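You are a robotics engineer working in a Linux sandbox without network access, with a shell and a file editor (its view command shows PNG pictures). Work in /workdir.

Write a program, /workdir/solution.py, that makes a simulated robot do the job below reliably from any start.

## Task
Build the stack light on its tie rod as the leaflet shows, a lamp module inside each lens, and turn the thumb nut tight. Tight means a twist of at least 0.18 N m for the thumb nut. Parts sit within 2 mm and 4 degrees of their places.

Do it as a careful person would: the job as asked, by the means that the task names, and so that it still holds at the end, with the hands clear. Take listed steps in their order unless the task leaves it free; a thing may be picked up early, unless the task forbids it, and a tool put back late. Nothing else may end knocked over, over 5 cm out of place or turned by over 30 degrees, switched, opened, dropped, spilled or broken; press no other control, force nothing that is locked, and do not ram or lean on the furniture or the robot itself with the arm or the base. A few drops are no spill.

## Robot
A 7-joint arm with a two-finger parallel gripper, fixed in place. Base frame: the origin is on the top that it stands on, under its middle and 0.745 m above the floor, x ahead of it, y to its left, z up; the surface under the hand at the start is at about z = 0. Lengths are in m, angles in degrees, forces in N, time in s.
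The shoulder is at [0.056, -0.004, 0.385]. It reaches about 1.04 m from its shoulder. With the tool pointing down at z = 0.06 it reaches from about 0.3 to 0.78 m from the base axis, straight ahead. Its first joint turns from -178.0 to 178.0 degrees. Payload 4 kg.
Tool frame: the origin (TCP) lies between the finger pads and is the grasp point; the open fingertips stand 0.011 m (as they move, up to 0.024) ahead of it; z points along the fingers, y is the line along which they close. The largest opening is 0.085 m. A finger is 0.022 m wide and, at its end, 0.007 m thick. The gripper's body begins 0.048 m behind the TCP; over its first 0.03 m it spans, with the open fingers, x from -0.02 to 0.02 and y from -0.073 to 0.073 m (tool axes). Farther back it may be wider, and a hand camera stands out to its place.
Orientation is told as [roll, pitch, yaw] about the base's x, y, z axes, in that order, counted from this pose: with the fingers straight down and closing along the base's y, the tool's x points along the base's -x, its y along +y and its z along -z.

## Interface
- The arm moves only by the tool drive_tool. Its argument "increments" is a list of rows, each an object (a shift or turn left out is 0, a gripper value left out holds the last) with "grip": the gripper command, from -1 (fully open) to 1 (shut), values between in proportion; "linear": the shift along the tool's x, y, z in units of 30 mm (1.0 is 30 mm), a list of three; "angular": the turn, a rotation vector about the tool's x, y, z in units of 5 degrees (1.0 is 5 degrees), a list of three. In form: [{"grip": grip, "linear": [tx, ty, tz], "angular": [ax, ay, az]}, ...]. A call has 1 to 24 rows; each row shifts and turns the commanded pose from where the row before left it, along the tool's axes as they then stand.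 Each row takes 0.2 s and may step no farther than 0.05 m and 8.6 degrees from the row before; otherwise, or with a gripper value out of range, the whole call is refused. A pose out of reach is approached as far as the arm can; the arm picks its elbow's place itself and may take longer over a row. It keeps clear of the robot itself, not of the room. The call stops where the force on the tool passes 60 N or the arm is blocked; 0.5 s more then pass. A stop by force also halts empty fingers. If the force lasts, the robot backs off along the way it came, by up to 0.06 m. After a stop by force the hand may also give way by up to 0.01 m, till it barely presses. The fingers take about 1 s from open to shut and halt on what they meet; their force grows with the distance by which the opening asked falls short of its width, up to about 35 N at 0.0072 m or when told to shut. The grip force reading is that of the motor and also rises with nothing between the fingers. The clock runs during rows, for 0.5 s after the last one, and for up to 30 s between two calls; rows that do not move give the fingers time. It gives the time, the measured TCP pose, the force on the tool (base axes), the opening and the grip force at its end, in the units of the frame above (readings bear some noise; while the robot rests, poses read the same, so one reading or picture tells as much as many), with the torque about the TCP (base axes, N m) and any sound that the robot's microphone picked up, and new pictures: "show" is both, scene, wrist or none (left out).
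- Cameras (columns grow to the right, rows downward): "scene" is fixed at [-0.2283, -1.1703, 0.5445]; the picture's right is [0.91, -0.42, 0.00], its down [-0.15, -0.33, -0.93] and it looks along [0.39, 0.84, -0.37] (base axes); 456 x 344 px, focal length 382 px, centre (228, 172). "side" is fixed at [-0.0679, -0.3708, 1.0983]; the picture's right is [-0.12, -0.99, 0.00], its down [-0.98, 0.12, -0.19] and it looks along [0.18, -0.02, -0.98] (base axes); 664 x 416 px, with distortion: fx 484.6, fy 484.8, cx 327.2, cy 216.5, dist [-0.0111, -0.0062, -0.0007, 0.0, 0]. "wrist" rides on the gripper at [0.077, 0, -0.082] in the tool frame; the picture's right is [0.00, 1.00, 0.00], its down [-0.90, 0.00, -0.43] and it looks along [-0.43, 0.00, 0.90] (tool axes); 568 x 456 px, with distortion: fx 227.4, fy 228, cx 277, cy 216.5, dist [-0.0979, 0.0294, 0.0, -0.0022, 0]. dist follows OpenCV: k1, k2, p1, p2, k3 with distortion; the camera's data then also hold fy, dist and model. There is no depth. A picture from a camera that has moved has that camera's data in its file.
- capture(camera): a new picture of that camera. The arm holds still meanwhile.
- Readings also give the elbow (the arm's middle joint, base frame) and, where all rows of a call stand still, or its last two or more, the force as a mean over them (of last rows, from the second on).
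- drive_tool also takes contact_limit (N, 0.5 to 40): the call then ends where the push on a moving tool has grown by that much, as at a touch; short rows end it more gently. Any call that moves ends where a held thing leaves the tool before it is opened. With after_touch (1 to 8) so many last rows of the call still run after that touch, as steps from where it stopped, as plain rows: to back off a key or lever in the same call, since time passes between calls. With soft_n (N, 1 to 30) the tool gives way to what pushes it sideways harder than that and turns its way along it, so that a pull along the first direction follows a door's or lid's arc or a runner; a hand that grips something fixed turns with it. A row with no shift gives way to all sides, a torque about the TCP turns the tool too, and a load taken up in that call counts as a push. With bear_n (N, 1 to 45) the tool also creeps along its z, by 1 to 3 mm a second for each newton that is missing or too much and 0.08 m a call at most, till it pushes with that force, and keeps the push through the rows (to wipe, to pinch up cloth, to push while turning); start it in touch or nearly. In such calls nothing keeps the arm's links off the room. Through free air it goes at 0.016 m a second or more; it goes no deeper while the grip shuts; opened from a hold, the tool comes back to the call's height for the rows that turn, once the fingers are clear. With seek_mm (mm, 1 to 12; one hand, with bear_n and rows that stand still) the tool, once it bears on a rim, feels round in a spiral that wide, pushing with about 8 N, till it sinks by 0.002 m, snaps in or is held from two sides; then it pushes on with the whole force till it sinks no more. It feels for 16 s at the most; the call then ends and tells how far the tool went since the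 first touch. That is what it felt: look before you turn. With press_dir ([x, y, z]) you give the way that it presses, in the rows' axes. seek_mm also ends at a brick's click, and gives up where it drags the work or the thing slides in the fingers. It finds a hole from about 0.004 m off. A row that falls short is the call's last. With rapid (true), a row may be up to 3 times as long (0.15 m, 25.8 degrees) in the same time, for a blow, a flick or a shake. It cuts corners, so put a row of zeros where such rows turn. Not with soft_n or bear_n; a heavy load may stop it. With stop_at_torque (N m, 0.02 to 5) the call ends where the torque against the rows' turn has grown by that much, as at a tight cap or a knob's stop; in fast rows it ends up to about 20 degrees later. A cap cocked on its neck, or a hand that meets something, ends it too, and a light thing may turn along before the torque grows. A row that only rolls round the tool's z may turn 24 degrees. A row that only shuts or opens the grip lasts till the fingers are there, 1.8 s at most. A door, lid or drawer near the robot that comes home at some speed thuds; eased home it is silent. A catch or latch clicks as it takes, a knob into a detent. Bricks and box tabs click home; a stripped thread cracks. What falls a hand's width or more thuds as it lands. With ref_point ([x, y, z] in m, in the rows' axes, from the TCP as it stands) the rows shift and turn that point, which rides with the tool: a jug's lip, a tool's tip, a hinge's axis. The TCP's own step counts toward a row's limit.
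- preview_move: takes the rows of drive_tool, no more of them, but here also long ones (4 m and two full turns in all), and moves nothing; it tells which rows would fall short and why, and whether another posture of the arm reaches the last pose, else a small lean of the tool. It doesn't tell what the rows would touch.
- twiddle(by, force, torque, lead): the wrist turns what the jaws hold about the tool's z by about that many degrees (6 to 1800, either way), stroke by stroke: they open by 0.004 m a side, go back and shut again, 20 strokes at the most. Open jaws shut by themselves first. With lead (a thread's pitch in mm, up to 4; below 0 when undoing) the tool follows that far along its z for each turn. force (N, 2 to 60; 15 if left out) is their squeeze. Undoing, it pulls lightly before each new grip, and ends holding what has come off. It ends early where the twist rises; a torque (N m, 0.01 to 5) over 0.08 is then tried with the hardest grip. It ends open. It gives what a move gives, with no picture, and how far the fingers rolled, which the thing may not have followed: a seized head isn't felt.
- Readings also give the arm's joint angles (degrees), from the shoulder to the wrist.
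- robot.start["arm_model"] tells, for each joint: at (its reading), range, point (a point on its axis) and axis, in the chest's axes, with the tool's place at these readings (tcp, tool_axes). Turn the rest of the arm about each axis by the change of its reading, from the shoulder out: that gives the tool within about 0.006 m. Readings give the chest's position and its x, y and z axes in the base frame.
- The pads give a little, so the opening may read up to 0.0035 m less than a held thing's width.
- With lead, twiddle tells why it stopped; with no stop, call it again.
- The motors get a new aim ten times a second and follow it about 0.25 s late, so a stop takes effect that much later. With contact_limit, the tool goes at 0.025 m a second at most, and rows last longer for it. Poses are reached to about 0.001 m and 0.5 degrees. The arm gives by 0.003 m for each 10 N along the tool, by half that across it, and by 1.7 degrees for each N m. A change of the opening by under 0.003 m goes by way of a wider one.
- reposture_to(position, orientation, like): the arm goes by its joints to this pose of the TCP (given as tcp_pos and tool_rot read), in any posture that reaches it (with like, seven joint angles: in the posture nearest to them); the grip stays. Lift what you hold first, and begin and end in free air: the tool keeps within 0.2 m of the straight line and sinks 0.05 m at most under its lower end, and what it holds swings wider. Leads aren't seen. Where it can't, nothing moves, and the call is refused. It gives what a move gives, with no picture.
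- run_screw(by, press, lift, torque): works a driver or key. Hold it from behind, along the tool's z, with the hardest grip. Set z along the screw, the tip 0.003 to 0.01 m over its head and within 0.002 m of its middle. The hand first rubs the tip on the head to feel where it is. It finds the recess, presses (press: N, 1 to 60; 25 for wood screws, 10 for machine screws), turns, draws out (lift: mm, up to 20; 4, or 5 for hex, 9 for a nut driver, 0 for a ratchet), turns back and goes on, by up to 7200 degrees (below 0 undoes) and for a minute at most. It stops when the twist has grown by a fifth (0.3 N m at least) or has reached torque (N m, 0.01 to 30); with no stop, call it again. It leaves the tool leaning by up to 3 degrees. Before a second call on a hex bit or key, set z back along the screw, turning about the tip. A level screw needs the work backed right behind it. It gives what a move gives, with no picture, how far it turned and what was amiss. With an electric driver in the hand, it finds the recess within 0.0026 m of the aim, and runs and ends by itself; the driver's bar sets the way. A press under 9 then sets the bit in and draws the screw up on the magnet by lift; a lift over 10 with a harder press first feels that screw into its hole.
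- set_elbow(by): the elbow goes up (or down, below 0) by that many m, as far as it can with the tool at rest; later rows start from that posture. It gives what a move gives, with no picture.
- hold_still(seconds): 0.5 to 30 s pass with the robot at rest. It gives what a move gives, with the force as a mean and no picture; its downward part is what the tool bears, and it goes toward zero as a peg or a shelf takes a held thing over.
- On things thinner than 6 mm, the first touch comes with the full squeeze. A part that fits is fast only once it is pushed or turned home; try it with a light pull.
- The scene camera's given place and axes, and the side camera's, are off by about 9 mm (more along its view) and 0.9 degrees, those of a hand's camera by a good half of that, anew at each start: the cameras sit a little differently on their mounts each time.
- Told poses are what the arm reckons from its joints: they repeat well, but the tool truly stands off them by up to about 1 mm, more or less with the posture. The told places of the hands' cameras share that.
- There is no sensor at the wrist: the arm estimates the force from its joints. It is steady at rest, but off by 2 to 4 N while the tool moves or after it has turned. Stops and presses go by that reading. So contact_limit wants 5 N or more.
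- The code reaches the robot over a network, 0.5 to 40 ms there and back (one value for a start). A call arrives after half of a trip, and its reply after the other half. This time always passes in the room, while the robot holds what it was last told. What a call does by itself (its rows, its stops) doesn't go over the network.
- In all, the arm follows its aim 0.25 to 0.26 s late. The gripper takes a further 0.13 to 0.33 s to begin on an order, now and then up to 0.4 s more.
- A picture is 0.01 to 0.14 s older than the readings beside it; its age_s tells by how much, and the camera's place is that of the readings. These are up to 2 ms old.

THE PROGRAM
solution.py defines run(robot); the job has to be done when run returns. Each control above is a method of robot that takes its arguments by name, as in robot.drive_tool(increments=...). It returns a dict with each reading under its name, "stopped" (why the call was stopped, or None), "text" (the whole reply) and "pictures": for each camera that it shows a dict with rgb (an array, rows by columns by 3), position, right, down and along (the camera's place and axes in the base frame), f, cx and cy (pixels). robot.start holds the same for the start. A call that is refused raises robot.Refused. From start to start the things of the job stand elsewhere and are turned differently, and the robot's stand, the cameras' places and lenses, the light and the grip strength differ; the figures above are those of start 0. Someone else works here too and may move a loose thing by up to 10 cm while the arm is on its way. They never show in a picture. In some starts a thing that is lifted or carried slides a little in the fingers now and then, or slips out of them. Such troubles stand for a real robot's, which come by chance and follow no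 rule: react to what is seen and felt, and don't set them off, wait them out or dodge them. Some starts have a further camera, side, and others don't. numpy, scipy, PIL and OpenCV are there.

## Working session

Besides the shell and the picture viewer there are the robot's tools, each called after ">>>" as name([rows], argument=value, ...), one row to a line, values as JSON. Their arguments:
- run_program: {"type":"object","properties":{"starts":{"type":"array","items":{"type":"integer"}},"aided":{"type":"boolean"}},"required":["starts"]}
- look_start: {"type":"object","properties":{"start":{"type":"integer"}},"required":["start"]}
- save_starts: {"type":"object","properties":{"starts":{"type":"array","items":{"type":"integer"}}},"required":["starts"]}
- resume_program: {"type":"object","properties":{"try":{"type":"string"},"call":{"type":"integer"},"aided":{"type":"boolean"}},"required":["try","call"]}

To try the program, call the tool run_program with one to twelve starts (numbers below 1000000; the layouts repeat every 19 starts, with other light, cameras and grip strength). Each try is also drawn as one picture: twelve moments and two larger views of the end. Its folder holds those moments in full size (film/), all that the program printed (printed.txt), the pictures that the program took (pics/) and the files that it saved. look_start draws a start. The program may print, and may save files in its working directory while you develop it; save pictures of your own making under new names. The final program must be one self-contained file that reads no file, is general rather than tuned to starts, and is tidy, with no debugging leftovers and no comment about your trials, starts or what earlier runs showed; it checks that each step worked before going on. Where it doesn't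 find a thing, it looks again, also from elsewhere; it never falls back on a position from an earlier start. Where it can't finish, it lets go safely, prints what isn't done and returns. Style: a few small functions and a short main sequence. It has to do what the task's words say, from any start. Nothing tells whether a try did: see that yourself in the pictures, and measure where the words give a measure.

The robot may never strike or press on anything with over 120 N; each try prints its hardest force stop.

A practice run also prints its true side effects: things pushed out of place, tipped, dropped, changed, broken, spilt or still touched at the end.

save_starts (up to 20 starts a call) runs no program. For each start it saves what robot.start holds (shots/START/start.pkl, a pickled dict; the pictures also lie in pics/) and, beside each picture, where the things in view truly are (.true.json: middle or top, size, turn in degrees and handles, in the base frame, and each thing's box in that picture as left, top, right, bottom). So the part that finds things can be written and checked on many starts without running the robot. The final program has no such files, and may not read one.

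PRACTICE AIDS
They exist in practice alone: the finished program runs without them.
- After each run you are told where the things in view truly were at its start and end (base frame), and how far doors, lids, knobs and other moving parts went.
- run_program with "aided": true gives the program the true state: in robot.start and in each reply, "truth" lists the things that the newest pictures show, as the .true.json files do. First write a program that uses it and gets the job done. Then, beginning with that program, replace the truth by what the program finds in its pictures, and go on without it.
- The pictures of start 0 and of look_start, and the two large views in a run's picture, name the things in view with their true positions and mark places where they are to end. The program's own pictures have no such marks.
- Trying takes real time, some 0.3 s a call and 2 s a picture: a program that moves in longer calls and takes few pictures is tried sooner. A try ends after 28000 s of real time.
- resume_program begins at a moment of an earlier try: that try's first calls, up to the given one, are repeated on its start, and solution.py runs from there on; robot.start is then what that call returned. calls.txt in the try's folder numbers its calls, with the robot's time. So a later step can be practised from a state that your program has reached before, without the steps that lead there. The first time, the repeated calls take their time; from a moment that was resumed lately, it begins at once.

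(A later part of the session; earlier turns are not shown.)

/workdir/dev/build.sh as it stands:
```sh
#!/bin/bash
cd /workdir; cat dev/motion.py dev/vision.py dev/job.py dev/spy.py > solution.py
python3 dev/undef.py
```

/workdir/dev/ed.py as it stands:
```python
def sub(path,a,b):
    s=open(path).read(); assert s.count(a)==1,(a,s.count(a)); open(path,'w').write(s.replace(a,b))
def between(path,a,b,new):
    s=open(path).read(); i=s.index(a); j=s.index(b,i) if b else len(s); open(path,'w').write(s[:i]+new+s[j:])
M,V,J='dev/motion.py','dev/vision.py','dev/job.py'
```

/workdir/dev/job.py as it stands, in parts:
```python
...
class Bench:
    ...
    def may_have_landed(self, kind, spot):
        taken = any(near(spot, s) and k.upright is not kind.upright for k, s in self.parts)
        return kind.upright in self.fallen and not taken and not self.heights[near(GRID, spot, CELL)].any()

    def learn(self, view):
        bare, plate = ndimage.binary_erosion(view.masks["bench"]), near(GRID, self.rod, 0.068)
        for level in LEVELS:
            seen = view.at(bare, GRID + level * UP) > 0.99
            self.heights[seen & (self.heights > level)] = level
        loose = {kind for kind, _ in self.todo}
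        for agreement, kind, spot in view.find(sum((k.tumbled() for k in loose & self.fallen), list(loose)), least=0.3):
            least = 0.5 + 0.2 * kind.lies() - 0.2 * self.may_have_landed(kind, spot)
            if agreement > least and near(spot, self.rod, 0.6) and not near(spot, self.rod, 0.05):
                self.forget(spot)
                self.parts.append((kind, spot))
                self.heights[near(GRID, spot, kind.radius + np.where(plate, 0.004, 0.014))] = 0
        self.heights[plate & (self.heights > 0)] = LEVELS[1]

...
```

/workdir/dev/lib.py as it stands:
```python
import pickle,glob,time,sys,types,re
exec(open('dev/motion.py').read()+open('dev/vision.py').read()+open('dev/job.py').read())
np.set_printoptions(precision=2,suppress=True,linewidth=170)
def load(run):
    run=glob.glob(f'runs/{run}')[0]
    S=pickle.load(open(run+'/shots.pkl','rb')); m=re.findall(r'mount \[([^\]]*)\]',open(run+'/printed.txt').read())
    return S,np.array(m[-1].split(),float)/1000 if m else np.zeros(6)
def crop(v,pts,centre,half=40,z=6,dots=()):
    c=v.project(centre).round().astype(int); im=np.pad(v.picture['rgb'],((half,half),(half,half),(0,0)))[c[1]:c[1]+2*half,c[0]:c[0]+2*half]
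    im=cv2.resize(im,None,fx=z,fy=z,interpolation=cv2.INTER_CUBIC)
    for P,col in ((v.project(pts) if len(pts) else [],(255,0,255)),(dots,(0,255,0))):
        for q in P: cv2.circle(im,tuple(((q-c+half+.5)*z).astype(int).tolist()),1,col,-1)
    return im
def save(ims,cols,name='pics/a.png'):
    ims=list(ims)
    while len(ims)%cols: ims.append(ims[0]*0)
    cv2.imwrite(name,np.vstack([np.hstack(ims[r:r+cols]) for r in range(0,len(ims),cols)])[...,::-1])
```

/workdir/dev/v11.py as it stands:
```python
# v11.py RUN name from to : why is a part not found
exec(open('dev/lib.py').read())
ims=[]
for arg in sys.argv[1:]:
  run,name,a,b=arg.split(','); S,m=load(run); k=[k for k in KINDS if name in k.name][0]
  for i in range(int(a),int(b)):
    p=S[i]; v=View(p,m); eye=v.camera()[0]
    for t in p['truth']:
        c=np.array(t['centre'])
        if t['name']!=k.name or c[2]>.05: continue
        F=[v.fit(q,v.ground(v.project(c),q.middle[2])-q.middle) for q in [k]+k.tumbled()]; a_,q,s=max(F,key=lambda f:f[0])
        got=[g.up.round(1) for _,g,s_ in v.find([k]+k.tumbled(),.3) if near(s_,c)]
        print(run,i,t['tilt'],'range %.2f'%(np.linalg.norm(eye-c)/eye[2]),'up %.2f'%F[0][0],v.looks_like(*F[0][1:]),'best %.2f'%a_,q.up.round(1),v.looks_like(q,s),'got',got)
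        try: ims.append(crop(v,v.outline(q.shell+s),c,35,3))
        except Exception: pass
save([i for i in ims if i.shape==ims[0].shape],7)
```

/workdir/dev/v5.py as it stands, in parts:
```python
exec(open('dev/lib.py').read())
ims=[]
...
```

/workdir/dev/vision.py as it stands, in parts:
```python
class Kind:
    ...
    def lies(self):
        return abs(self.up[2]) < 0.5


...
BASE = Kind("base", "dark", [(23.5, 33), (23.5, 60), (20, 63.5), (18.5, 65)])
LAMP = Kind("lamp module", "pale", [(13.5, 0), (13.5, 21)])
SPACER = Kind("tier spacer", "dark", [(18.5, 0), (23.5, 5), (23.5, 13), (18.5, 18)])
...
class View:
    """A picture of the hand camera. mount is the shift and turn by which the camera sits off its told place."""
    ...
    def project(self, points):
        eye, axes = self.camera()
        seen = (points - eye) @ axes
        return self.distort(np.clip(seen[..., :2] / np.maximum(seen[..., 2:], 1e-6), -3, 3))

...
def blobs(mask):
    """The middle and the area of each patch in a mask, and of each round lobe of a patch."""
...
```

View /workdir/pics/a.png

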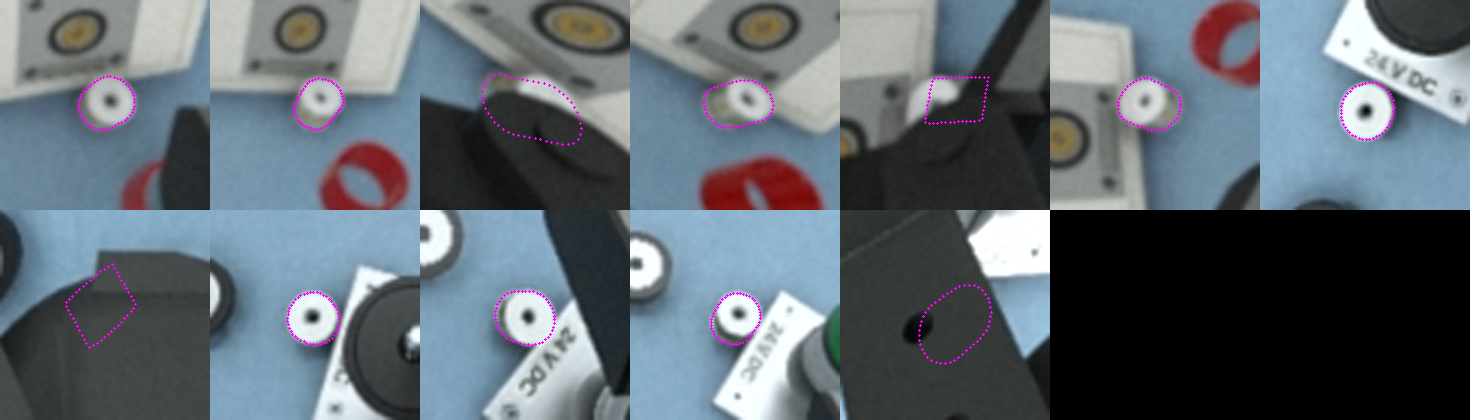

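```bash
cd /workdir && cp dev/vision.py old/vision_pre_bulge.py && python3 - <<'E'
exec(open('dev/ed.py').read())
between(V,'    depth = ndimage.gaussian_filter(','    return found','''    solid = cv2.medianBlur(np.uint8(mask), 9)
    depth = cv2.distanceTransform(solid, cv2.DIST_L2, 5)
    for radius in (4.5, 6, 8, 11, 15):
        exposure = cv2.GaussianBlur(1 - np.float32(solid), (0, 0), radius) * (depth > radius)
        for row, column in np.argwhere((exposure == ndimage.maximum_filter(exposure, int(2 * radius))) & (exposure > 0.32)):
            if all(np.linalg.norm(pixel - [column, row]) > 0.4 * np.sqrt(area) or area > 12 * radius**2 for pixel, area in found):
                found.append((np.array([column, row]), 5 * radius**2))
''')
E
python3 dev/v11.py 035_start27,lamp,67,74 035_start29,lamp,71,78; nproc
```

```text
035_start27 67 180 range 1.04 up 0.60 True best 0.60 [0. 0. 1.] True got []
035_start27 68 180 range 1.19 up 0.52 True best 0.52 [0. 0. 1.] True got []
035_start27 69 180 range 1.35 up 0.13 False best 0.15 [0.9 0.5 0. ] False got []
035_start27 70 180 range 1.46 up 0.48 True best 0.49 [0.7 0.7 0. ] False got []
035_start27 71 180 range 1.42 up 0.00 False best 0.00 [0. 0. 1.] False got []
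035_start27 72 180 range 1.14 up 0.16 True best 0.21 [-1.   0.1  0. ] False got []
035_start27 73 180 range 1.18 up 0.53 True best 0.53 [0. 0. 1.] True got []
035_start29 71 0 range 0.98 up 0.75 True best 0.75 [0. 0. 1.] True got [array([0., 0., 1.])]
035_start29 72 0 range 1.03 up 0.00 False best 0.19 [-0.3  1.   0. ] False got []
035_start29 73 0 range 0.99 up 0.67 True best 0.67 [0. 0. 1.] True got [array([0., 0., 1.])]
035_start29 74 0 range 1.02 up 0.68 True best 0.68 [0. 0. 1.] True got [array([0., 0., 1.])]
035_start29 75 0 range 1.06 up 0.64 True best 0.64 [0. 0. 1.] True got [array([0., 0., 1.])]
035_start29 76 0 range 1.08 up 0.00 False best 0.00 [0. 0. 1.] False got []
035_start29 77 0 range 1.10 up 0.00 False best 0.00 [0. 0. 1.] False got []
2
```

```bash
cd /workdir && cat > dev/v13.py <<'E'
exec(open('dev/lib.py').read())
S,m=load('035_start27'); ims=[]
for i in (67,68,73):
    p=S[i]; v=View(p,m); c=np.array([t['centre'] for t in p['truth'] if t['name']=='lamp module' and t['centre'][2]<.05][0]); q=v.project(c)
    due=cv2.contourArea(cv2.convexHull(np.float32(v.project(LAMP.shell[::5] + c*[1,1,0]))))
    for name,mask in (('pale',v.masks['pale']),('sil',~v.masks['bench'])):
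        print(i,name,round(due),[((px-q).round(),a) for px,a in blobs(mask) if np.linalg.norm(px-q)<20])
        x,y=q.round().astype(int); ims.append(cv2.resize(np.pad(np.uint8(mask)*255,40)[y:y+80,x:x+80],None,fx=3,fy=3,interpolation=0)[...,None].repeat(3,2))
save(ims,6)
E
python3 dev/v13.py
```

```text
67 pale 246 []
67 sil 246 []
68 pale 201 []
68 sil 201 []
73 pale 267 []
73 sil 267 []
```

View /workdir/pics/a.png

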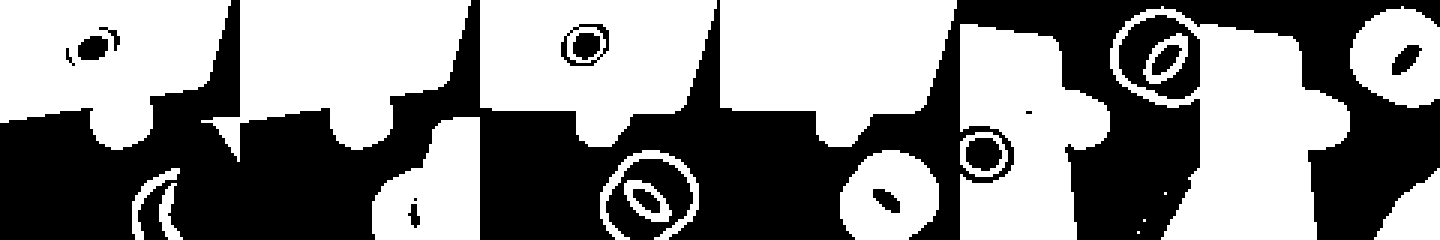

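```bash
cd /workdir && sed -i 's/(exposure > 0.32)/(exposure > 0.26)/' dev/vision.py && python3 dev/v13.py && python3 dev/v11.py 035_start27,lamp,67,74 | grep -c array && time python3 dev/v12.py '035*' 3
```

```text
67 pale 246 [(array([2., 2.]), 180), (array([ 0., -6.]), 605)]
67 sil 246 [(array([2., 2.]), 180)]
68 pale 201 [(array([-1.,  2.]), 180)]
68 sil 201 [(array([-1.,  2.]), 180)]
73 pale 267 [(array([5., 0.]), 101.25), (array([0., 0.]), 320)]
73 sil 267 [(array([5., 0.]), 101.25), (array([0., 0.]), 320)]
3
Still running in the background as job /tmp/bash_jobs.1000/2102fec6432a (pid 6719).
```

```bash
cat /tmp/bash_jobs.1000/2102fec6432a/stdout /tmp/bash_jobs.1000/2102fec6432a/stderr | tail -n +8
```

```text
false lamp module lying {'hi': 1}
false lamp module up {'lo': 1}
false thumb nut inv {'hi': 5, 'lo': 14}
false thumb nut lying {'hi': 26}
false thumb nut up {'lo': 1}
false tier spacer lying {'hi': 21}
false tier spacer up {'lo': 187, 'hi': 8}
false top cover inv {'lo': 35}
false top cover lying {'hi': 17}
false top cover up {'hi': 13, 'lo': 7}
false white lens lying {'hi': 27}
false white lens up {'lo': 1}
true green lens up {'hi': 36, 'none': 11}
true lamp module lying {'hi': 30}
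true lamp module up {'hi': 77, 'none': 4, 'lo': 2}
true red lens up {'hi': 58, 'none': 11}
true thumb nut inv {'hi': 1}
true thumb nut lying {'hi': 3}
true thumb nut up {'hi': 53}
true tier spacer up {'hi': 93, 'none': 11}
true top cover lying {'hi': 4}
true top cover up {'hi': 48}
true white lens tilted {'lo': 11, 'none': 25}
true white lens up {'hi': 11}
true yellow lens lying {'hi': 1}
true yellow lens up {'hi': 41, 'none': 2}

real	14m46.251s
user	25m27.068s
sys	0m1.107s
```

View /workdir/pics/a.png

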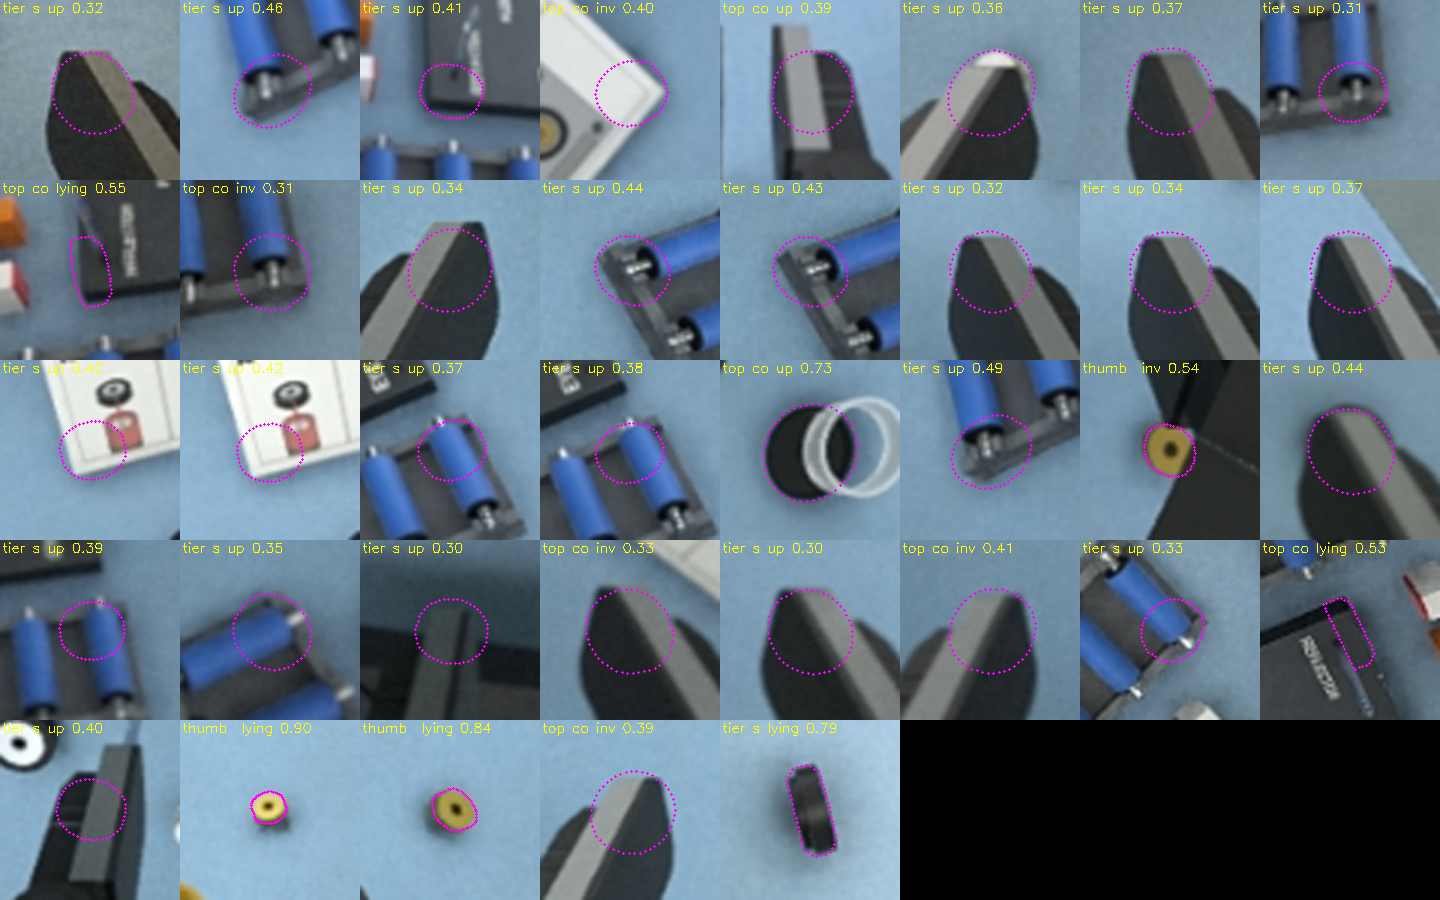

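```bash
cd /workdir && cp old/vision_pre_bulge.py dev/vision.py && python3 - <<'E'
exec(open('dev/ed.py').read())
sub(J,"least = 0.5 + 0.2 * kind.lies() - 0.2 * self.may_have_landed(kind, spot)","least = 0.3 + 0.2 * kind.lies() if self.may_have_landed(kind, spot) else 0.5 + 0.3 * kind.lies()")
E
dev/build.sh
```

```text
unused set()
```

>>> run_program(starts=[7,10,13,15,17,20,22,26,31,32,33,34], aided=true)

```text
start 7: the program ran to its end; ended at 1065 s after 556 calls; force stops 0; side effects: none; picture: runs/036_start7/film.png
truly, at the start (base frame, m): lamp module middle [0.206, 0.302, 0.011], turned -63.0 degrees; white lens middle [0.395, 0.554, 0.016], turned 122.0 degrees; tier spacer middle [0.054, 0.375, 0.009], turned -36.0 degrees; lamp module middle [0.411, 0.21, 0.011], turned -21.0 degrees; green lens middle [0.448, 0.658, 0.016], turned -164.0 degrees; tier spacer middle [0.173, 0.377, 0.009], turned -30.0 degrees; lamp module middle [0.112, 0.244, 0.011], turned -26.0 degrees; yellow lens middle [0.367, 0.328, 0.016], turned 8.0 degrees; tier spacer middle [0.554, 0.538, 0.009], turned -97.0 degrees; lamp module middle [0.275, 0.563, 0.011], turned -73.0 degrees; red lens middle [0.346, 0.625, 0.016], turned 24.0 degrees; top cover middle [0.192, 0.554, 0.009], turned -112.0 degrees; thumb nut middle [0.475, 0.517, 0.007], turned 166.0 degrees
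truly, at the end (base frame, m): lamp module middle [0.275, 0.411, 0.155], turned 142.0 degrees; white lens middle [0.275, 0.411, 0.076], turned 52.0 degrees; tier spacer middle [0.275, 0.411, 0.136], turned -156.0 degrees; lamp module middle [0.276, 0.411, 0.076], turned 14.0 degrees; green lens middle [0.275, 0.411, 0.116], turned 126.0 degrees; tier spacer middle [0.275, 0.411, 0.175], turned -131.0 degrees; lamp module middle [0.275, 0.41, 0.195], turned 102.0 degrees; yellow lens middle [0.275, 0.411, 0.155], turned -58.0 degrees; tier spacer middle [0.275, 0.411, 0.096], turned -68.0 degrees; lamp module middle [0.275, 0.411, 0.116], turned -98.0 degrees; red lens middle [0.275, 0.41, 0.195], turned -65.0 degrees; top cover middle [0.275, 0.41, 0.215], turned -175.0 degrees; thumb nut middle [0.275, 0.411, 0.23], turned 48.0 degrees; stack light leaflet middle [0.039, 0.61, 0.133], turned 46.0 degrees

start 10: the program ran to its end; ended at 992 s after 495 calls; force stops 0; side effects: none; picture: runs/036_start10/film.png
truly, at the start (base frame, m): lamp module middle [0.341, 0.133, 0.011], turned 17.0 degrees; white lens middle [0.546, 0.072, 0.016], turned 52.0 degrees; tier spacer middle [0.619, 0.212, 0.009], turned -140.0 degrees; lamp module middle [0.714, 0.281, 0.011], turned -70.0 degrees; green lens middle [0.61, 0.113, 0.016], turned -156.0 degrees; tier spacer middle [0.497, -0.149, 0.009], turned -42.0 degrees; lamp module middle [0.728, 0.175, 0.011], turned -76.0 degrees; yellow lens middle [0.532, 0.259, 0.016], turned 54.0 degrees; tier spacer middle [0.494, -0.011, 0.009], turned 32.0 degrees; lamp module middle [0.759, 0.383, 0.011], turned 34.0 degrees; red lens middle [0.402, 0.078, 0.016], turned 81.0 degrees; top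 cover middle [0.411, 0.247, 0.009], turned 86.0 degrees; thumb nut middle [0.644, 0.285, 0.007], turned 52.0 degrees; stack light leaflet middle [0.739, -0.019, 0.133], turned -135.0 degrees
truly, at the end (base frame, m): lamp module middle [0.503, 0.155, 0.195], turned 100.0 degrees; white lens middle [0.503, 0.155, 0.076], turned -13.0 degrees; tier spacer middle [0.504, 0.155, 0.096], turned -89.0 degrees; lamp module middle [0.503, 0.155, 0.076], turned -66.0 degrees; green lens middle [0.504, 0.155, 0.116], turned -81.0 degrees; tier spacer middle [0.503, 0.155, 0.136], turned -77.0 degrees; lamp module middle [0.503, 0.155, 0.116], turned -56.0 degrees; yellow lens middle [0.503, 0.155, 0.155], turned 33.0 degrees; tier spacer middle [0.503, 0.155, 0.175], turned -30.0 degrees; lamp module middle [0.503, 0.155, 0.155], turned 39.0 degrees; red lens middle [0.503, 0.155, 0.195], turned 139.0 degrees; top cover middle [0.503, 0.155, 0.215], turned 68.0 degrees; thumb nut middle [0.503, 0.155, 0.23], turned -76.0 degrees; stack light leaflet middle [0.739, -0.019, 0.133], turned -135.0 degrees

start 13: the program ran to its end; ended at 982 s after 511 calls; force stops 0; side effects: none; picture: runs/036_start13/film.png
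truly, at the start (base frame, m): lamp module middle [0.378, -0.189, 0.011], turned 163.0 degrees; white lens middle [0.166, -0.672, 0.016], turned -35.0 degrees; tier spacer middle [0.068, -0.442, 0.009], turned -115.0 degrees; lamp module middle [0.207, -0.244, 0.011], turned 141.0 degrees; green lens middle [0.244, -0.515, 0.016], turned -152.0 degrees; tier spacer middle [0.148, -0.483, 0.009], turned -106.0 degrees; lamp module middle [0.409, -0.29, 0.011], turned 61.0 degrees; yellow lens middle [0.416, -0.366, 0.016], turned 108.0 degrees; tier spacer middle [0.321, -0.556, 0.009], turned -108.0 degrees; lamp module middle [0.319, -0.283, 0.011], turned -53.0 degrees; red lens middle [0.413, -0.679, 0.016], turned -178.0 degrees; top cover middle [0.334, -0.463, 0.009], turned -41.0 degrees; thumb nut middle [0.04, -0.347, 0.007], turned 91.0 degrees
truly, at the end (base frame, m): lamp module middle [0.245, -0.385, 0.116], turned 144.0 degrees; white lens middle [0.246, -0.386, 0.076], turned -1.0 degrees; tier spacer middle [0.246, -0.386, 0.096], turned -20.0 degrees; lamp module middle [0.246, -0.385, 0.155], turned 161.0 degrees; green lens middle [0.245, -0.386, 0.116], turned 133.0 degrees; tier spacer middle [0.246, -0.386, 0.136], turned -155.0 degrees; lamp module middle [0.246, -0.385, 0.195], turned 29.0 degrees; yellow lens middle [0.246, -0.386, 0.155], turned 67.0 degrees; tier spacer middle [0.246, -0.386, 0.175], turned 173.0 degrees; lamp module middle [0.245, -0.385, 0.076], turned -63.0 degrees; red lens middle [0.246, -0.385, 0.195], turned 106.0 degrees; top cover middle [0.246, -0.385, 0.215], turned -180.0 degrees; thumb nut middle [0.246, -0.385, 0.23], turned -12.0 degrees; stack light leaflet middle [0.577, -0.383, 0.133], turned -89.0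 degrees

start 15: the program ran to its end; ended at 1032 s after 549 calls; force stops 0; side effects: none; picture: runs/036_start15/film.png
truly, at the start (base frame, m): lamp module middle [0.678, 0.092, 0.011], turned -136.0 degrees; white lens middle [0.462, 0.1, 0.016], turned -40.0 degrees; tier spacer middle [0.443, 0.299, 0.009], turned -13.0 degrees; lamp module middle [0.559, 0.305, 0.011], turned -86.0 degrees; green lens middle [0.725, -0.001, 0.016], turned 79.0 degrees; tier spacer middle [0.805, 0.262, 0.009], turned 154.0 degrees; lamp module middle [0.294, 0.286, 0.011], turned -5.0 degrees; yellow lens middle [0.588, 0.171, 0.016], turned 74.0 degrees; tier spacer middle [0.536, 0.371, 0.009], turned 158.0 degrees; lamp module middle [0.68, 0.146, 0.011], turned 65.0 degrees; red lens middle [0.557, 0.064, 0.016], turned 159.0 degrees; top cover middle [0.37, 0.074, 0.009], turned 105.0 degrees; thumb nut middle [0.638, 0.275, 0.007], turned 10.0 degrees
truly, at the end (base frame, m): lamp module middle [0.485, 0.195, 0.155], turned -81.0 degrees; white lens middle [0.485, 0.195, 0.076], turned -31.0 degrees; tier spacer middle [0.485, 0.195, 0.096], turned -18.0 degrees; lamp module middle [0.485, 0.195, 0.116], turned -101.0 degrees; green lens middle [0.485, 0.195, 0.116], turned 124.0 degrees; tier spacer middle [0.486, 0.195, 0.136], turned 145.0 degrees; lamp module middle [0.485, 0.195, 0.076], turned -26.0 degrees; yellow lens middle [0.486, 0.195, 0.155], turned -72.0 degrees; tier spacer middle [0.485, 0.195, 0.175], turned 46.0 degrees; lamp module middle [0.485, 0.195, 0.195], turned 20.0 degrees; red lens middle [0.485, 0.195, 0.195], turned 151.0 degrees; top cover middle [0.485, 0.195, 0.215], turned 127.0 degrees; thumb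 nut middle [0.485, 0.196, 0.23], turned -123.0 degrees; stack light leaflet middle [0.49, 0.523, 0.133], turned 2.0 degrees

start 17: the program ran to its end; ended at 935 s after 469 calls; force stops 0; side effects: none; picture: runs/036_start17/film.png
truly, at the start (base frame, m): lamp module middle [0.133, 0.623, 0.011], turned 123.0 degrees; white lens middle [0.217, 0.577, 0.016], turned 39.0 degrees; tier spacer middle [0.096, 0.468, 0.009], turned -161.0 degrees; lamp module middle [0.384, 0.324, 0.011], turned 177.0 degrees; green lens middle [0.193, 0.351, 0.016], turned 177.0 degrees; tier spacer middle [0.056, 0.309, 0.009], turned 161.0 degrees; lamp module middle [0.417, 0.708, 0.011], turned 33.0 degrees; yellow lens middle [0.263, 0.329, 0.016], turned -73.0 degrees; tier spacer middle [0.395, 0.476, 0.009], turned -91.0 degrees; lamp module middle [0.342, 0.621, 0.011], turned 123.0 degrees; red lens middle [0.401, 0.158, 0.016], turned -123.0 degrees; top cover middle [0.283, 0.787, 0.009], turned 150.0 degrees; thumb nut middle [0.28, 0.631, 0.007], turned -177.0 degrees
truly, at the end (base frame, m): lamp module middle [0.246, 0.465, 0.155], turned 91.0 degrees; white lens middle [0.246, 0.465, 0.076], turned 25.0 degrees; tier spacer middle [0.246, 0.465, 0.175], turned 110.0 degrees; lamp module middle [0.246, 0.466, 0.195], turned -160.0 degrees; green lens middle [0.246, 0.465, 0.116], turned -110.0 degrees; tier spacer middle [0.246, 0.465, 0.136], turned -97.0 degrees; lamp module middle [0.246, 0.465, 0.076], turned 47.0 degrees; yellow lens middle [0.246, 0.465, 0.155], turned -47.0 degrees; tier spacer middle [0.246, 0.465, 0.096], turned -16.0 degrees; lamp module middle [0.246, 0.465, 0.116], turned 137.0 degrees; red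 lens middle [0.246, 0.465, 0.195], turned -69.0 degrees; top cover middle [0.246, 0.465, 0.214], turned 149.0 degrees; thumb nut middle [0.246, 0.465, 0.23], turned 18.0 degrees; stack light leaflet middle [0.56, 0.504, 0.133], turned -93.0 degrees

start 20: the program ran to its end; ended at 1005 s after 520 calls; force stops 0; side effects: none; picture: runs/036_start20/film.png
truly, at the start (base frame, m): lamp module middle [0.247, 0.779, 0.011], turned -110.0 degrees; white lens middle [0.032, 0.407, 0.016], turned -135.0 degrees; tier spacer middle [0.228, 0.639, 0.009], turned -134.0 degrees; lamp module middle [0.387, 0.518, 0.011], turned -142.0 degrees; green lens middle [0.363, 0.307, 0.016], turned 64.0 degrees; tier spacer middle [0.249, 0.344, 0.009], turned -109.0 degrees; lamp module middle [0.243, 0.549, 0.011], turned -150.0 degrees; yellow lens middle [0.11, 0.481, 0.016], turned -77.0 degrees; tier spacer middle [0.205, 0.174, 0.009], turned 153.0 degrees; lamp module middle [0.34, 0.384, 0.011], turned -132.0 degrees; red lens middle [0.138, 0.318, 0.016], turned 46.0 degrees; top cover middle [0.402, 0.631, 0.009], turned -99.0 degrees; thumb nut middle [0.408, 0.195, 0.007], turned -147.0 degrees
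truly, at the end (base frame, m): lamp module middle [0.245, 0.466, 0.076], turned -113.0 degrees; white lens middle [0.246, 0.465, 0.076], turned 104.0 degrees; tier spacer middle [0.246, 0.465, 0.096], turned -145.0 degrees; lamp module middle [0.246, 0.465, 0.155], turned -91.0 degrees; green lens middle [0.246, 0.465, 0.116], turned 77.0 degrees; tier spacer middle [0.246, 0.465, 0.136], turned -75.0 degrees; lamp module middle [0.246, 0.465, 0.195], turned -113.0 degrees; yellow lens middle [0.246, 0.465, 0.155], turned -169.0 degrees; tier spacer middle [0.246, 0.464, 0.175], turned 4.0 degrees; lamp module middle [0.246, 0.465, 0.116], turned -144.0 degrees; red lens middle [0.246, 0.465, 0.195], turned 122.0 degrees; top cover middle [0.246, 0.464, 0.215], turned -84.0 degrees; thumb nut middle [0.246, 0.465, 0.23], turned 71.0 degrees; stack light leaflet middle [0.573, 0.414, 0.133], turned -87.0 degrees

start 22: the program ran to its end; ended at 918 s after 471 calls; force stops 0; side effects: none; picture: runs/036_start22/film.png
truly, at the start (base frame, m): lamp module middle [-0.004, -0.411, 0.011], turned 94.0 degrees; white lens middle [0.268, -0.342, 0.016], turned -35.0 degrees; tier spacer middle [0.093, -0.321, 0.009], turned 25.0 degrees; lamp module middle [0.185, -0.365, 0.011], turned -4.0 degrees; green lens middle [0.193, -0.51, 0.016], turned -111.0 degrees; tier spacer middle [-0.111, -0.577, 0.009], turned 6.0 degrees; lamp module middle [0.123, -0.39, 0.011], turned 24.0 degrees; yellow lens middle [0.028, -0.568, 0.016], turned -72.0 degrees; tier spacer middle [0.142, -0.641, 0.009], turned -165.0 degrees; lamp module middle [0.059, -0.391, 0.011], turned 168.0 degrees; red lens middle [-0.125, -0.659, 0.016], turned -40.0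 degrees; top cover middle [-0.061, -0.456, 0.009], turned -6.0 degrees; thumb nut middle [0.07, -0.771, 0.007], turned -36.0 degrees; stack light leaflet middle [0.415, -0.485, 0.133], turned -90.0 degrees
truly, at the end (base frame, m): lamp module middle [0.095, -0.485, 0.076], turned 104.0 degrees; white lens middle [0.096, -0.485, 0.076], turned -156.0 degrees; tier spacer middle [0.096, -0.486, 0.096], turned 39.0 degrees; lamp module middle [0.096, -0.485, 0.155], turned -14.0 degrees; green lens middle [0.096, -0.486, 0.116], turned -137.0 degrees; tier spacer middle [0.096, -0.486, 0.136], turned 69.0 degrees; lamp module middle [0.096, -0.485, 0.116], turned 24.0 degrees; yellow lens middle [0.096, -0.485, 0.155], turned -153.0 degrees; tier spacer middle [0.096, -0.485, 0.175], turned 179.0 degrees; lamp module middle [0.096, -0.485, 0.195], turned 177.0 degrees; red lens middle [0.096, -0.485, 0.195], turned -2.0 degrees; top cover middle [0.095, -0.485, 0.215], turned 11.0 degrees; thumb nut middle [0.096, -0.485, 0.23], turned -146.0 degrees; stack light leaflet middle [0.415, -0.485, 0.133], turned -90.0 degrees

start 26: the program ran to its end; ended at 1084 s after 567 calls; force stops 0; side effects: none; picture: runs/036_start26/film.png
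truly, at the start (base frame, m): lamp module middle [0.206, 0.302, 0.011], turned -63.0 degrees; white lens middle [0.395, 0.554, 0.016], turned 122.0 degrees; tier spacer middle [0.054, 0.375, 0.009], turned -36.0 degrees; lamp module middle [0.411, 0.21, 0.011], turned -21.0 degrees; green lens middle [0.448, 0.658, 0.016], turned -164.0 degrees; tier spacer middle [0.173, 0.377, 0.009], turned -30.0 degrees; lamp module middle [0.112, 0.244, 0.011], turned -26.0 degrees; yellow lens middle [0.367, 0.328, 0.016], turned 8.0 degrees; tier spacer middle [0.554, 0.538, 0.009], turned -97.0 degrees; lamp module middle [0.275, 0.563, 0.011], turned -73.0 degrees; red lens middle [0.346, 0.625, 0.016], turned 24.0 degrees; top cover middle [0.192, 0.554, 0.009], turned -112.0 degrees; thumb nut middle [0.475, 0.517, 0.007], turned 166.0 degrees
truly, at the end (base frame, m): lamp module middle [0.275, 0.411, 0.155], turned 146.0 degrees; white lens middle [0.275, 0.411, 0.076], turned 52.0 degrees; tier spacer middle [0.276, 0.411, 0.136], turned -154.0 degrees; lamp module middle [0.276, 0.411, 0.076], turned 6.0 degrees; green lens middle [0.276, 0.411, 0.116], turned 127.0 degrees; tier spacer middle [0.275, 0.411, 0.175], turned -128.0 degrees; lamp module middle [0.275, 0.411, 0.195], turned 101.0 degrees; yellow lens middle [0.275, 0.411, 0.155], turned -56.0 degrees; tier spacer middle [0.276, 0.411, 0.096], turned -60.0 degrees; lamp module middle [0.276, 0.411, 0.116], turned -85.0 degrees; red lens middle [0.275, 0.411, 0.195], turned -62.0 degrees; top cover middle [0.276, 0.411, 0.215], turned 102.0 degrees; thumb nut middle [0.275, 0.411, 0.23], turned 39.0 degrees; stack light leaflet middle [0.039, 0.61, 0.133], turned 46.0 degrees

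start 31: the program ran to its end; ended at 992 s after 524 calls; force stops 0; side effects: none; picture: runs/036_start31/film.png
truly, at the start (base frame, m): lamp module middle [0.451, 0.196, 0.011], turned 109.0 degrees; white lens middle [0.581, 0.226, 0.016], turned -157.0 degrees; tier spacer middle [0.24, 0.226, 0.009], turned -128.0 degrees; lamp module middle [0.169, 0.223, 0.011], turned -81.0 degrees; green lens middle [0.485, -0.008, 0.016], turned -83.0 degrees; tier spacer middle [0.349, -0.063, 0.009], turned 117.0 degrees; lamp module middle [0.436, -0.085, 0.011], turned -136.0 degrees; yellow lens middle [0.599, 0.025, 0.016], turned -65.0 degrees; tier spacer middle [0.734, 0.262, 0.009], turned -52.0 degrees; lamp module middle [0.363, 0.176, 0.011], turned 117.0 degrees; red lens middle [0.676, 0.089, 0.016], turned -91.0 degrees; top cover middle [0.241, 0.035, 0.009], turned -73.0 degrees; thumb nut middle [0.375, 0.241, 0.007], turned 143.0 degrees; stack light leaflet middle [0.377, 0.418, 0.133], turned 1.0 degrees
truly, at the end (base frame, m): lamp module middle [0.435, 0.095, 0.155], turned -177.0 degrees; white lens middle [0.435, 0.096, 0.076], turned 172.0 degrees; tier spacer middle [0.436, 0.096, 0.136], turned -178.0 degrees; lamp module middle [0.436, 0.096, 0.076], turned 165.0 degrees; green lens middle [0.436, 0.096, 0.116], turned -58.0 degrees; tier spacer middle [0.436, 0.096, 0.175], turned 20.0 degrees; lamp module middle [0.435, 0.096, 0.195], turned 58.0 degrees; yellow lens middle [0.436, 0.096, 0.155], turned -40.0 degrees; tier spacer middle [0.436, 0.096, 0.096], turned -77.0 degrees; lamp module middle [0.436, 0.096, 0.116], turned -154.0 degrees; red lens middle [0.436, 0.096, 0.195], turned -118.0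 degrees; top cover middle [0.436, 0.095, 0.215], turned -151.0 degrees; thumb nut middle [0.435, 0.096, 0.23], turned 119.0 degrees; stack light leaflet middle [0.377, 0.418, 0.133], turned 1.0 degrees

start 32: the program ran to its end; ended at 1023 s after 534 calls; force stops 0; side effects: none; picture: runs/036_start32/film.png
truly, at the start (base frame, m): lamp module middle [0.378, -0.188, 0.011], turned 163.0 degrees; white lens middle [0.167, -0.671, 0.016], turned -35.0 degrees; tier spacer middle [0.068, -0.442, 0.009], turned -115.0 degrees; lamp module middle [0.207, -0.244, 0.011], turned 141.0 degrees; green lens middle [0.245, -0.515, 0.016], turned -152.0 degrees; tier spacer middle [0.148, -0.483, 0.009], turned -106.0 degrees; lamp module middle [0.409, -0.289, 0.011], turned 61.0 degrees; yellow lens middle [0.416, -0.366, 0.016], turned 108.0 degrees; tier spacer middle [0.322, -0.556, 0.009], turned -108.0 degrees; lamp module middle [0.319, -0.282, 0.011], turned -53.0 degrees; red lens middle [0.413, -0.679, 0.016], turned -178.0 degrees; top cover middle [0.334, -0.463, 0.009], turned -41.0 degrees; thumb nut middle [0.04, -0.347, 0.007], turned 91.0 degrees
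truly, at the end (base frame, m): lamp module middle [0.246, -0.385, 0.116], turned 148.0 degrees; white lens middle [0.246, -0.385, 0.076], turned -7.0 degrees; tier spacer middle [0.246, -0.385, 0.096], turned -16.0 degrees; lamp module middle [0.246, -0.386, 0.155], turned 161.0 degrees; green lens middle [0.246, -0.385, 0.116], turned 131.0 degrees; tier spacer middle [0.246, -0.386, 0.136], turned -151.0 degrees; lamp module middle [0.246, -0.385, 0.195], turned -116.0 degrees; yellow lens middle [0.246, -0.386, 0.155], turned 67.0 degrees; tier spacer middle [0.246, -0.385, 0.175], turned 171.0 degrees; lamp module middle [0.246, -0.386, 0.076], turned -63.0 degrees; red lens middle [0.246, -0.385, 0.195], turned 111.0 degrees; top cover middle [0.246, -0.385, 0.215], turned -179.0 degrees; thumb nut middle [0.246, -0.385, 0.23], turned 6.0 degrees; stack light leaflet middle [0.578, -0.382, 0.133], turned -89.0 degrees

start 33: the program ran to its end; ended at 978 s after 477 calls; force stops 0; side effects: none; picture: runs/036_start33/film.png
truly, at the start (base frame, m): lamp module middle [0.484, -0.066, 0.011], turned 107.0 degrees; white lens middle [0.316, 0.282, 0.016], turned -127.0 degrees; tier spacer middle [0.769, 0.296, 0.009], turned 15.0 degrees; lamp module middle [0.727, 0.231, 0.011], turned 23.0 degrees; green lens middle [0.634, 0.102, 0.016], turned -75.0 degrees; tier spacer middle [0.497, 0.288, 0.009], turned -10.0 degrees; lamp module middle [0.612, 0.194, 0.011], turned -42.0 degrees; yellow lens middle [0.372, -0.05, 0.016], turned -96.0 degrees; tier spacer middle [0.493, 0.026, 0.009], turned 76.0 degrees; lamp module middle [0.344, 0.124, 0.011], turned 117.0 degrees; red lens middle [0.429, -0.18, 0.016], turned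 -146.0 degrees; top cover middle [0.72, 0.135, 0.009], turned 60.0 degrees; thumb nut middle [0.418, 0.321, 0.007], turned -5.0 degrees
truly, at the end (base frame, m): lamp module middle [0.503, 0.154, 0.116], turned 134.0 degrees; white lens middle [0.503, 0.155, 0.076], turned 115.0 degrees; tier spacer middle [0.503, 0.155, 0.096], turned 23.0 degrees; lamp module middle [0.503, 0.155, 0.076], turned 33.0 degrees; green lens middle [0.502, 0.155, 0.116], turned -24.0 degrees; tier spacer middle [0.502, 0.155, 0.136], turned -38.0 degrees; lamp module middle [0.503, 0.155, 0.155], turned -8.0 degrees; yellow lens middle [0.503, 0.155, 0.155], turned -48.0 degrees; tier spacer middle [0.503, 0.155, 0.175], turned 88.0 degrees; lamp module middle [0.503, 0.155, 0.195], turned -164.0 degrees; red lens middle [0.503, 0.155, 0.195], turned -103.0 degrees; top cover middle [0.503, 0.155, 0.215], turned 70.0 degrees; thumb nut middle [0.503, 0.155, 0.23], turned -157.0 degrees; stack light leaflet middle [0.731, -0.088, 0.133], turned -134.0 degrees

start 34: the program ran to its end; ended at 917 s after 461 calls; force stops 0; side effects: none; picture: runs/036_start34/film.png
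truly, at the start (base frame, m): lamp module middle [0.678, 0.092, 0.011], turned -136.0 degrees; white lens middle [0.462, 0.1, 0.016], turned -40.0 degrees; tier spacer middle [0.443, 0.299, 0.009], turned -13.0 degrees; lamp module middle [0.559, 0.305, 0.011], turned -86.0 degrees; green lens middle [0.725, -0.001, 0.016], turned 79.0 degrees; tier spacer middle [0.805, 0.262, 0.009], turned 154.0 degrees; lamp module middle [0.294, 0.286, 0.011], turned -5.0 degrees; yellow lens middle [0.588, 0.171, 0.016], turned 74.0 degrees; tier spacer middle [0.536, 0.371, 0.009], turned 158.0 degrees; lamp module middle [0.68, 0.146, 0.011], turned 65.0 degrees; red lens middle [0.557, 0.064, 0.016], turned 159.0 degrees; top cover middle [0.37, 0.074, 0.009], turned 105.0 degrees; thumb nut middle [0.638, 0.275, 0.007], turned 10.0 degrees
truly, at the end (base frame, m): lamp module middle [0.485, 0.196, 0.155], turned -81.0 degrees; white lens middle [0.486, 0.196, 0.076], turned -31.0 degrees; tier spacer middle [0.486, 0.196, 0.096], turned -18.0 degrees; lamp module middle [0.485, 0.196, 0.116], turned -106.0 degrees; green lens middle [0.485, 0.196, 0.116], turned 124.0 degrees; tier spacer middle [0.485, 0.196, 0.136], turned 144.0 degrees; lamp module middle [0.486, 0.195, 0.076], turned -25.0 degrees; yellow lens middle [0.486, 0.196, 0.155], turned -72.0 degrees; tier spacer middle [0.486, 0.196, 0.175], turned 102.0 degrees; lamp module middle [0.486, 0.196, 0.195], turned 21.0 degrees; red lens middle [0.485, 0.196, 0.195], turned 151.0 degrees; top cover middle [0.485, 0.196, 0.215], turned 127.0 degrees; thumb nut middle [0.485, 0.196, 0.23], turned -112.0 degrees; stack light leaflet middle [0.49, 0.523, 0.133], turned 2.0 degrees
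```

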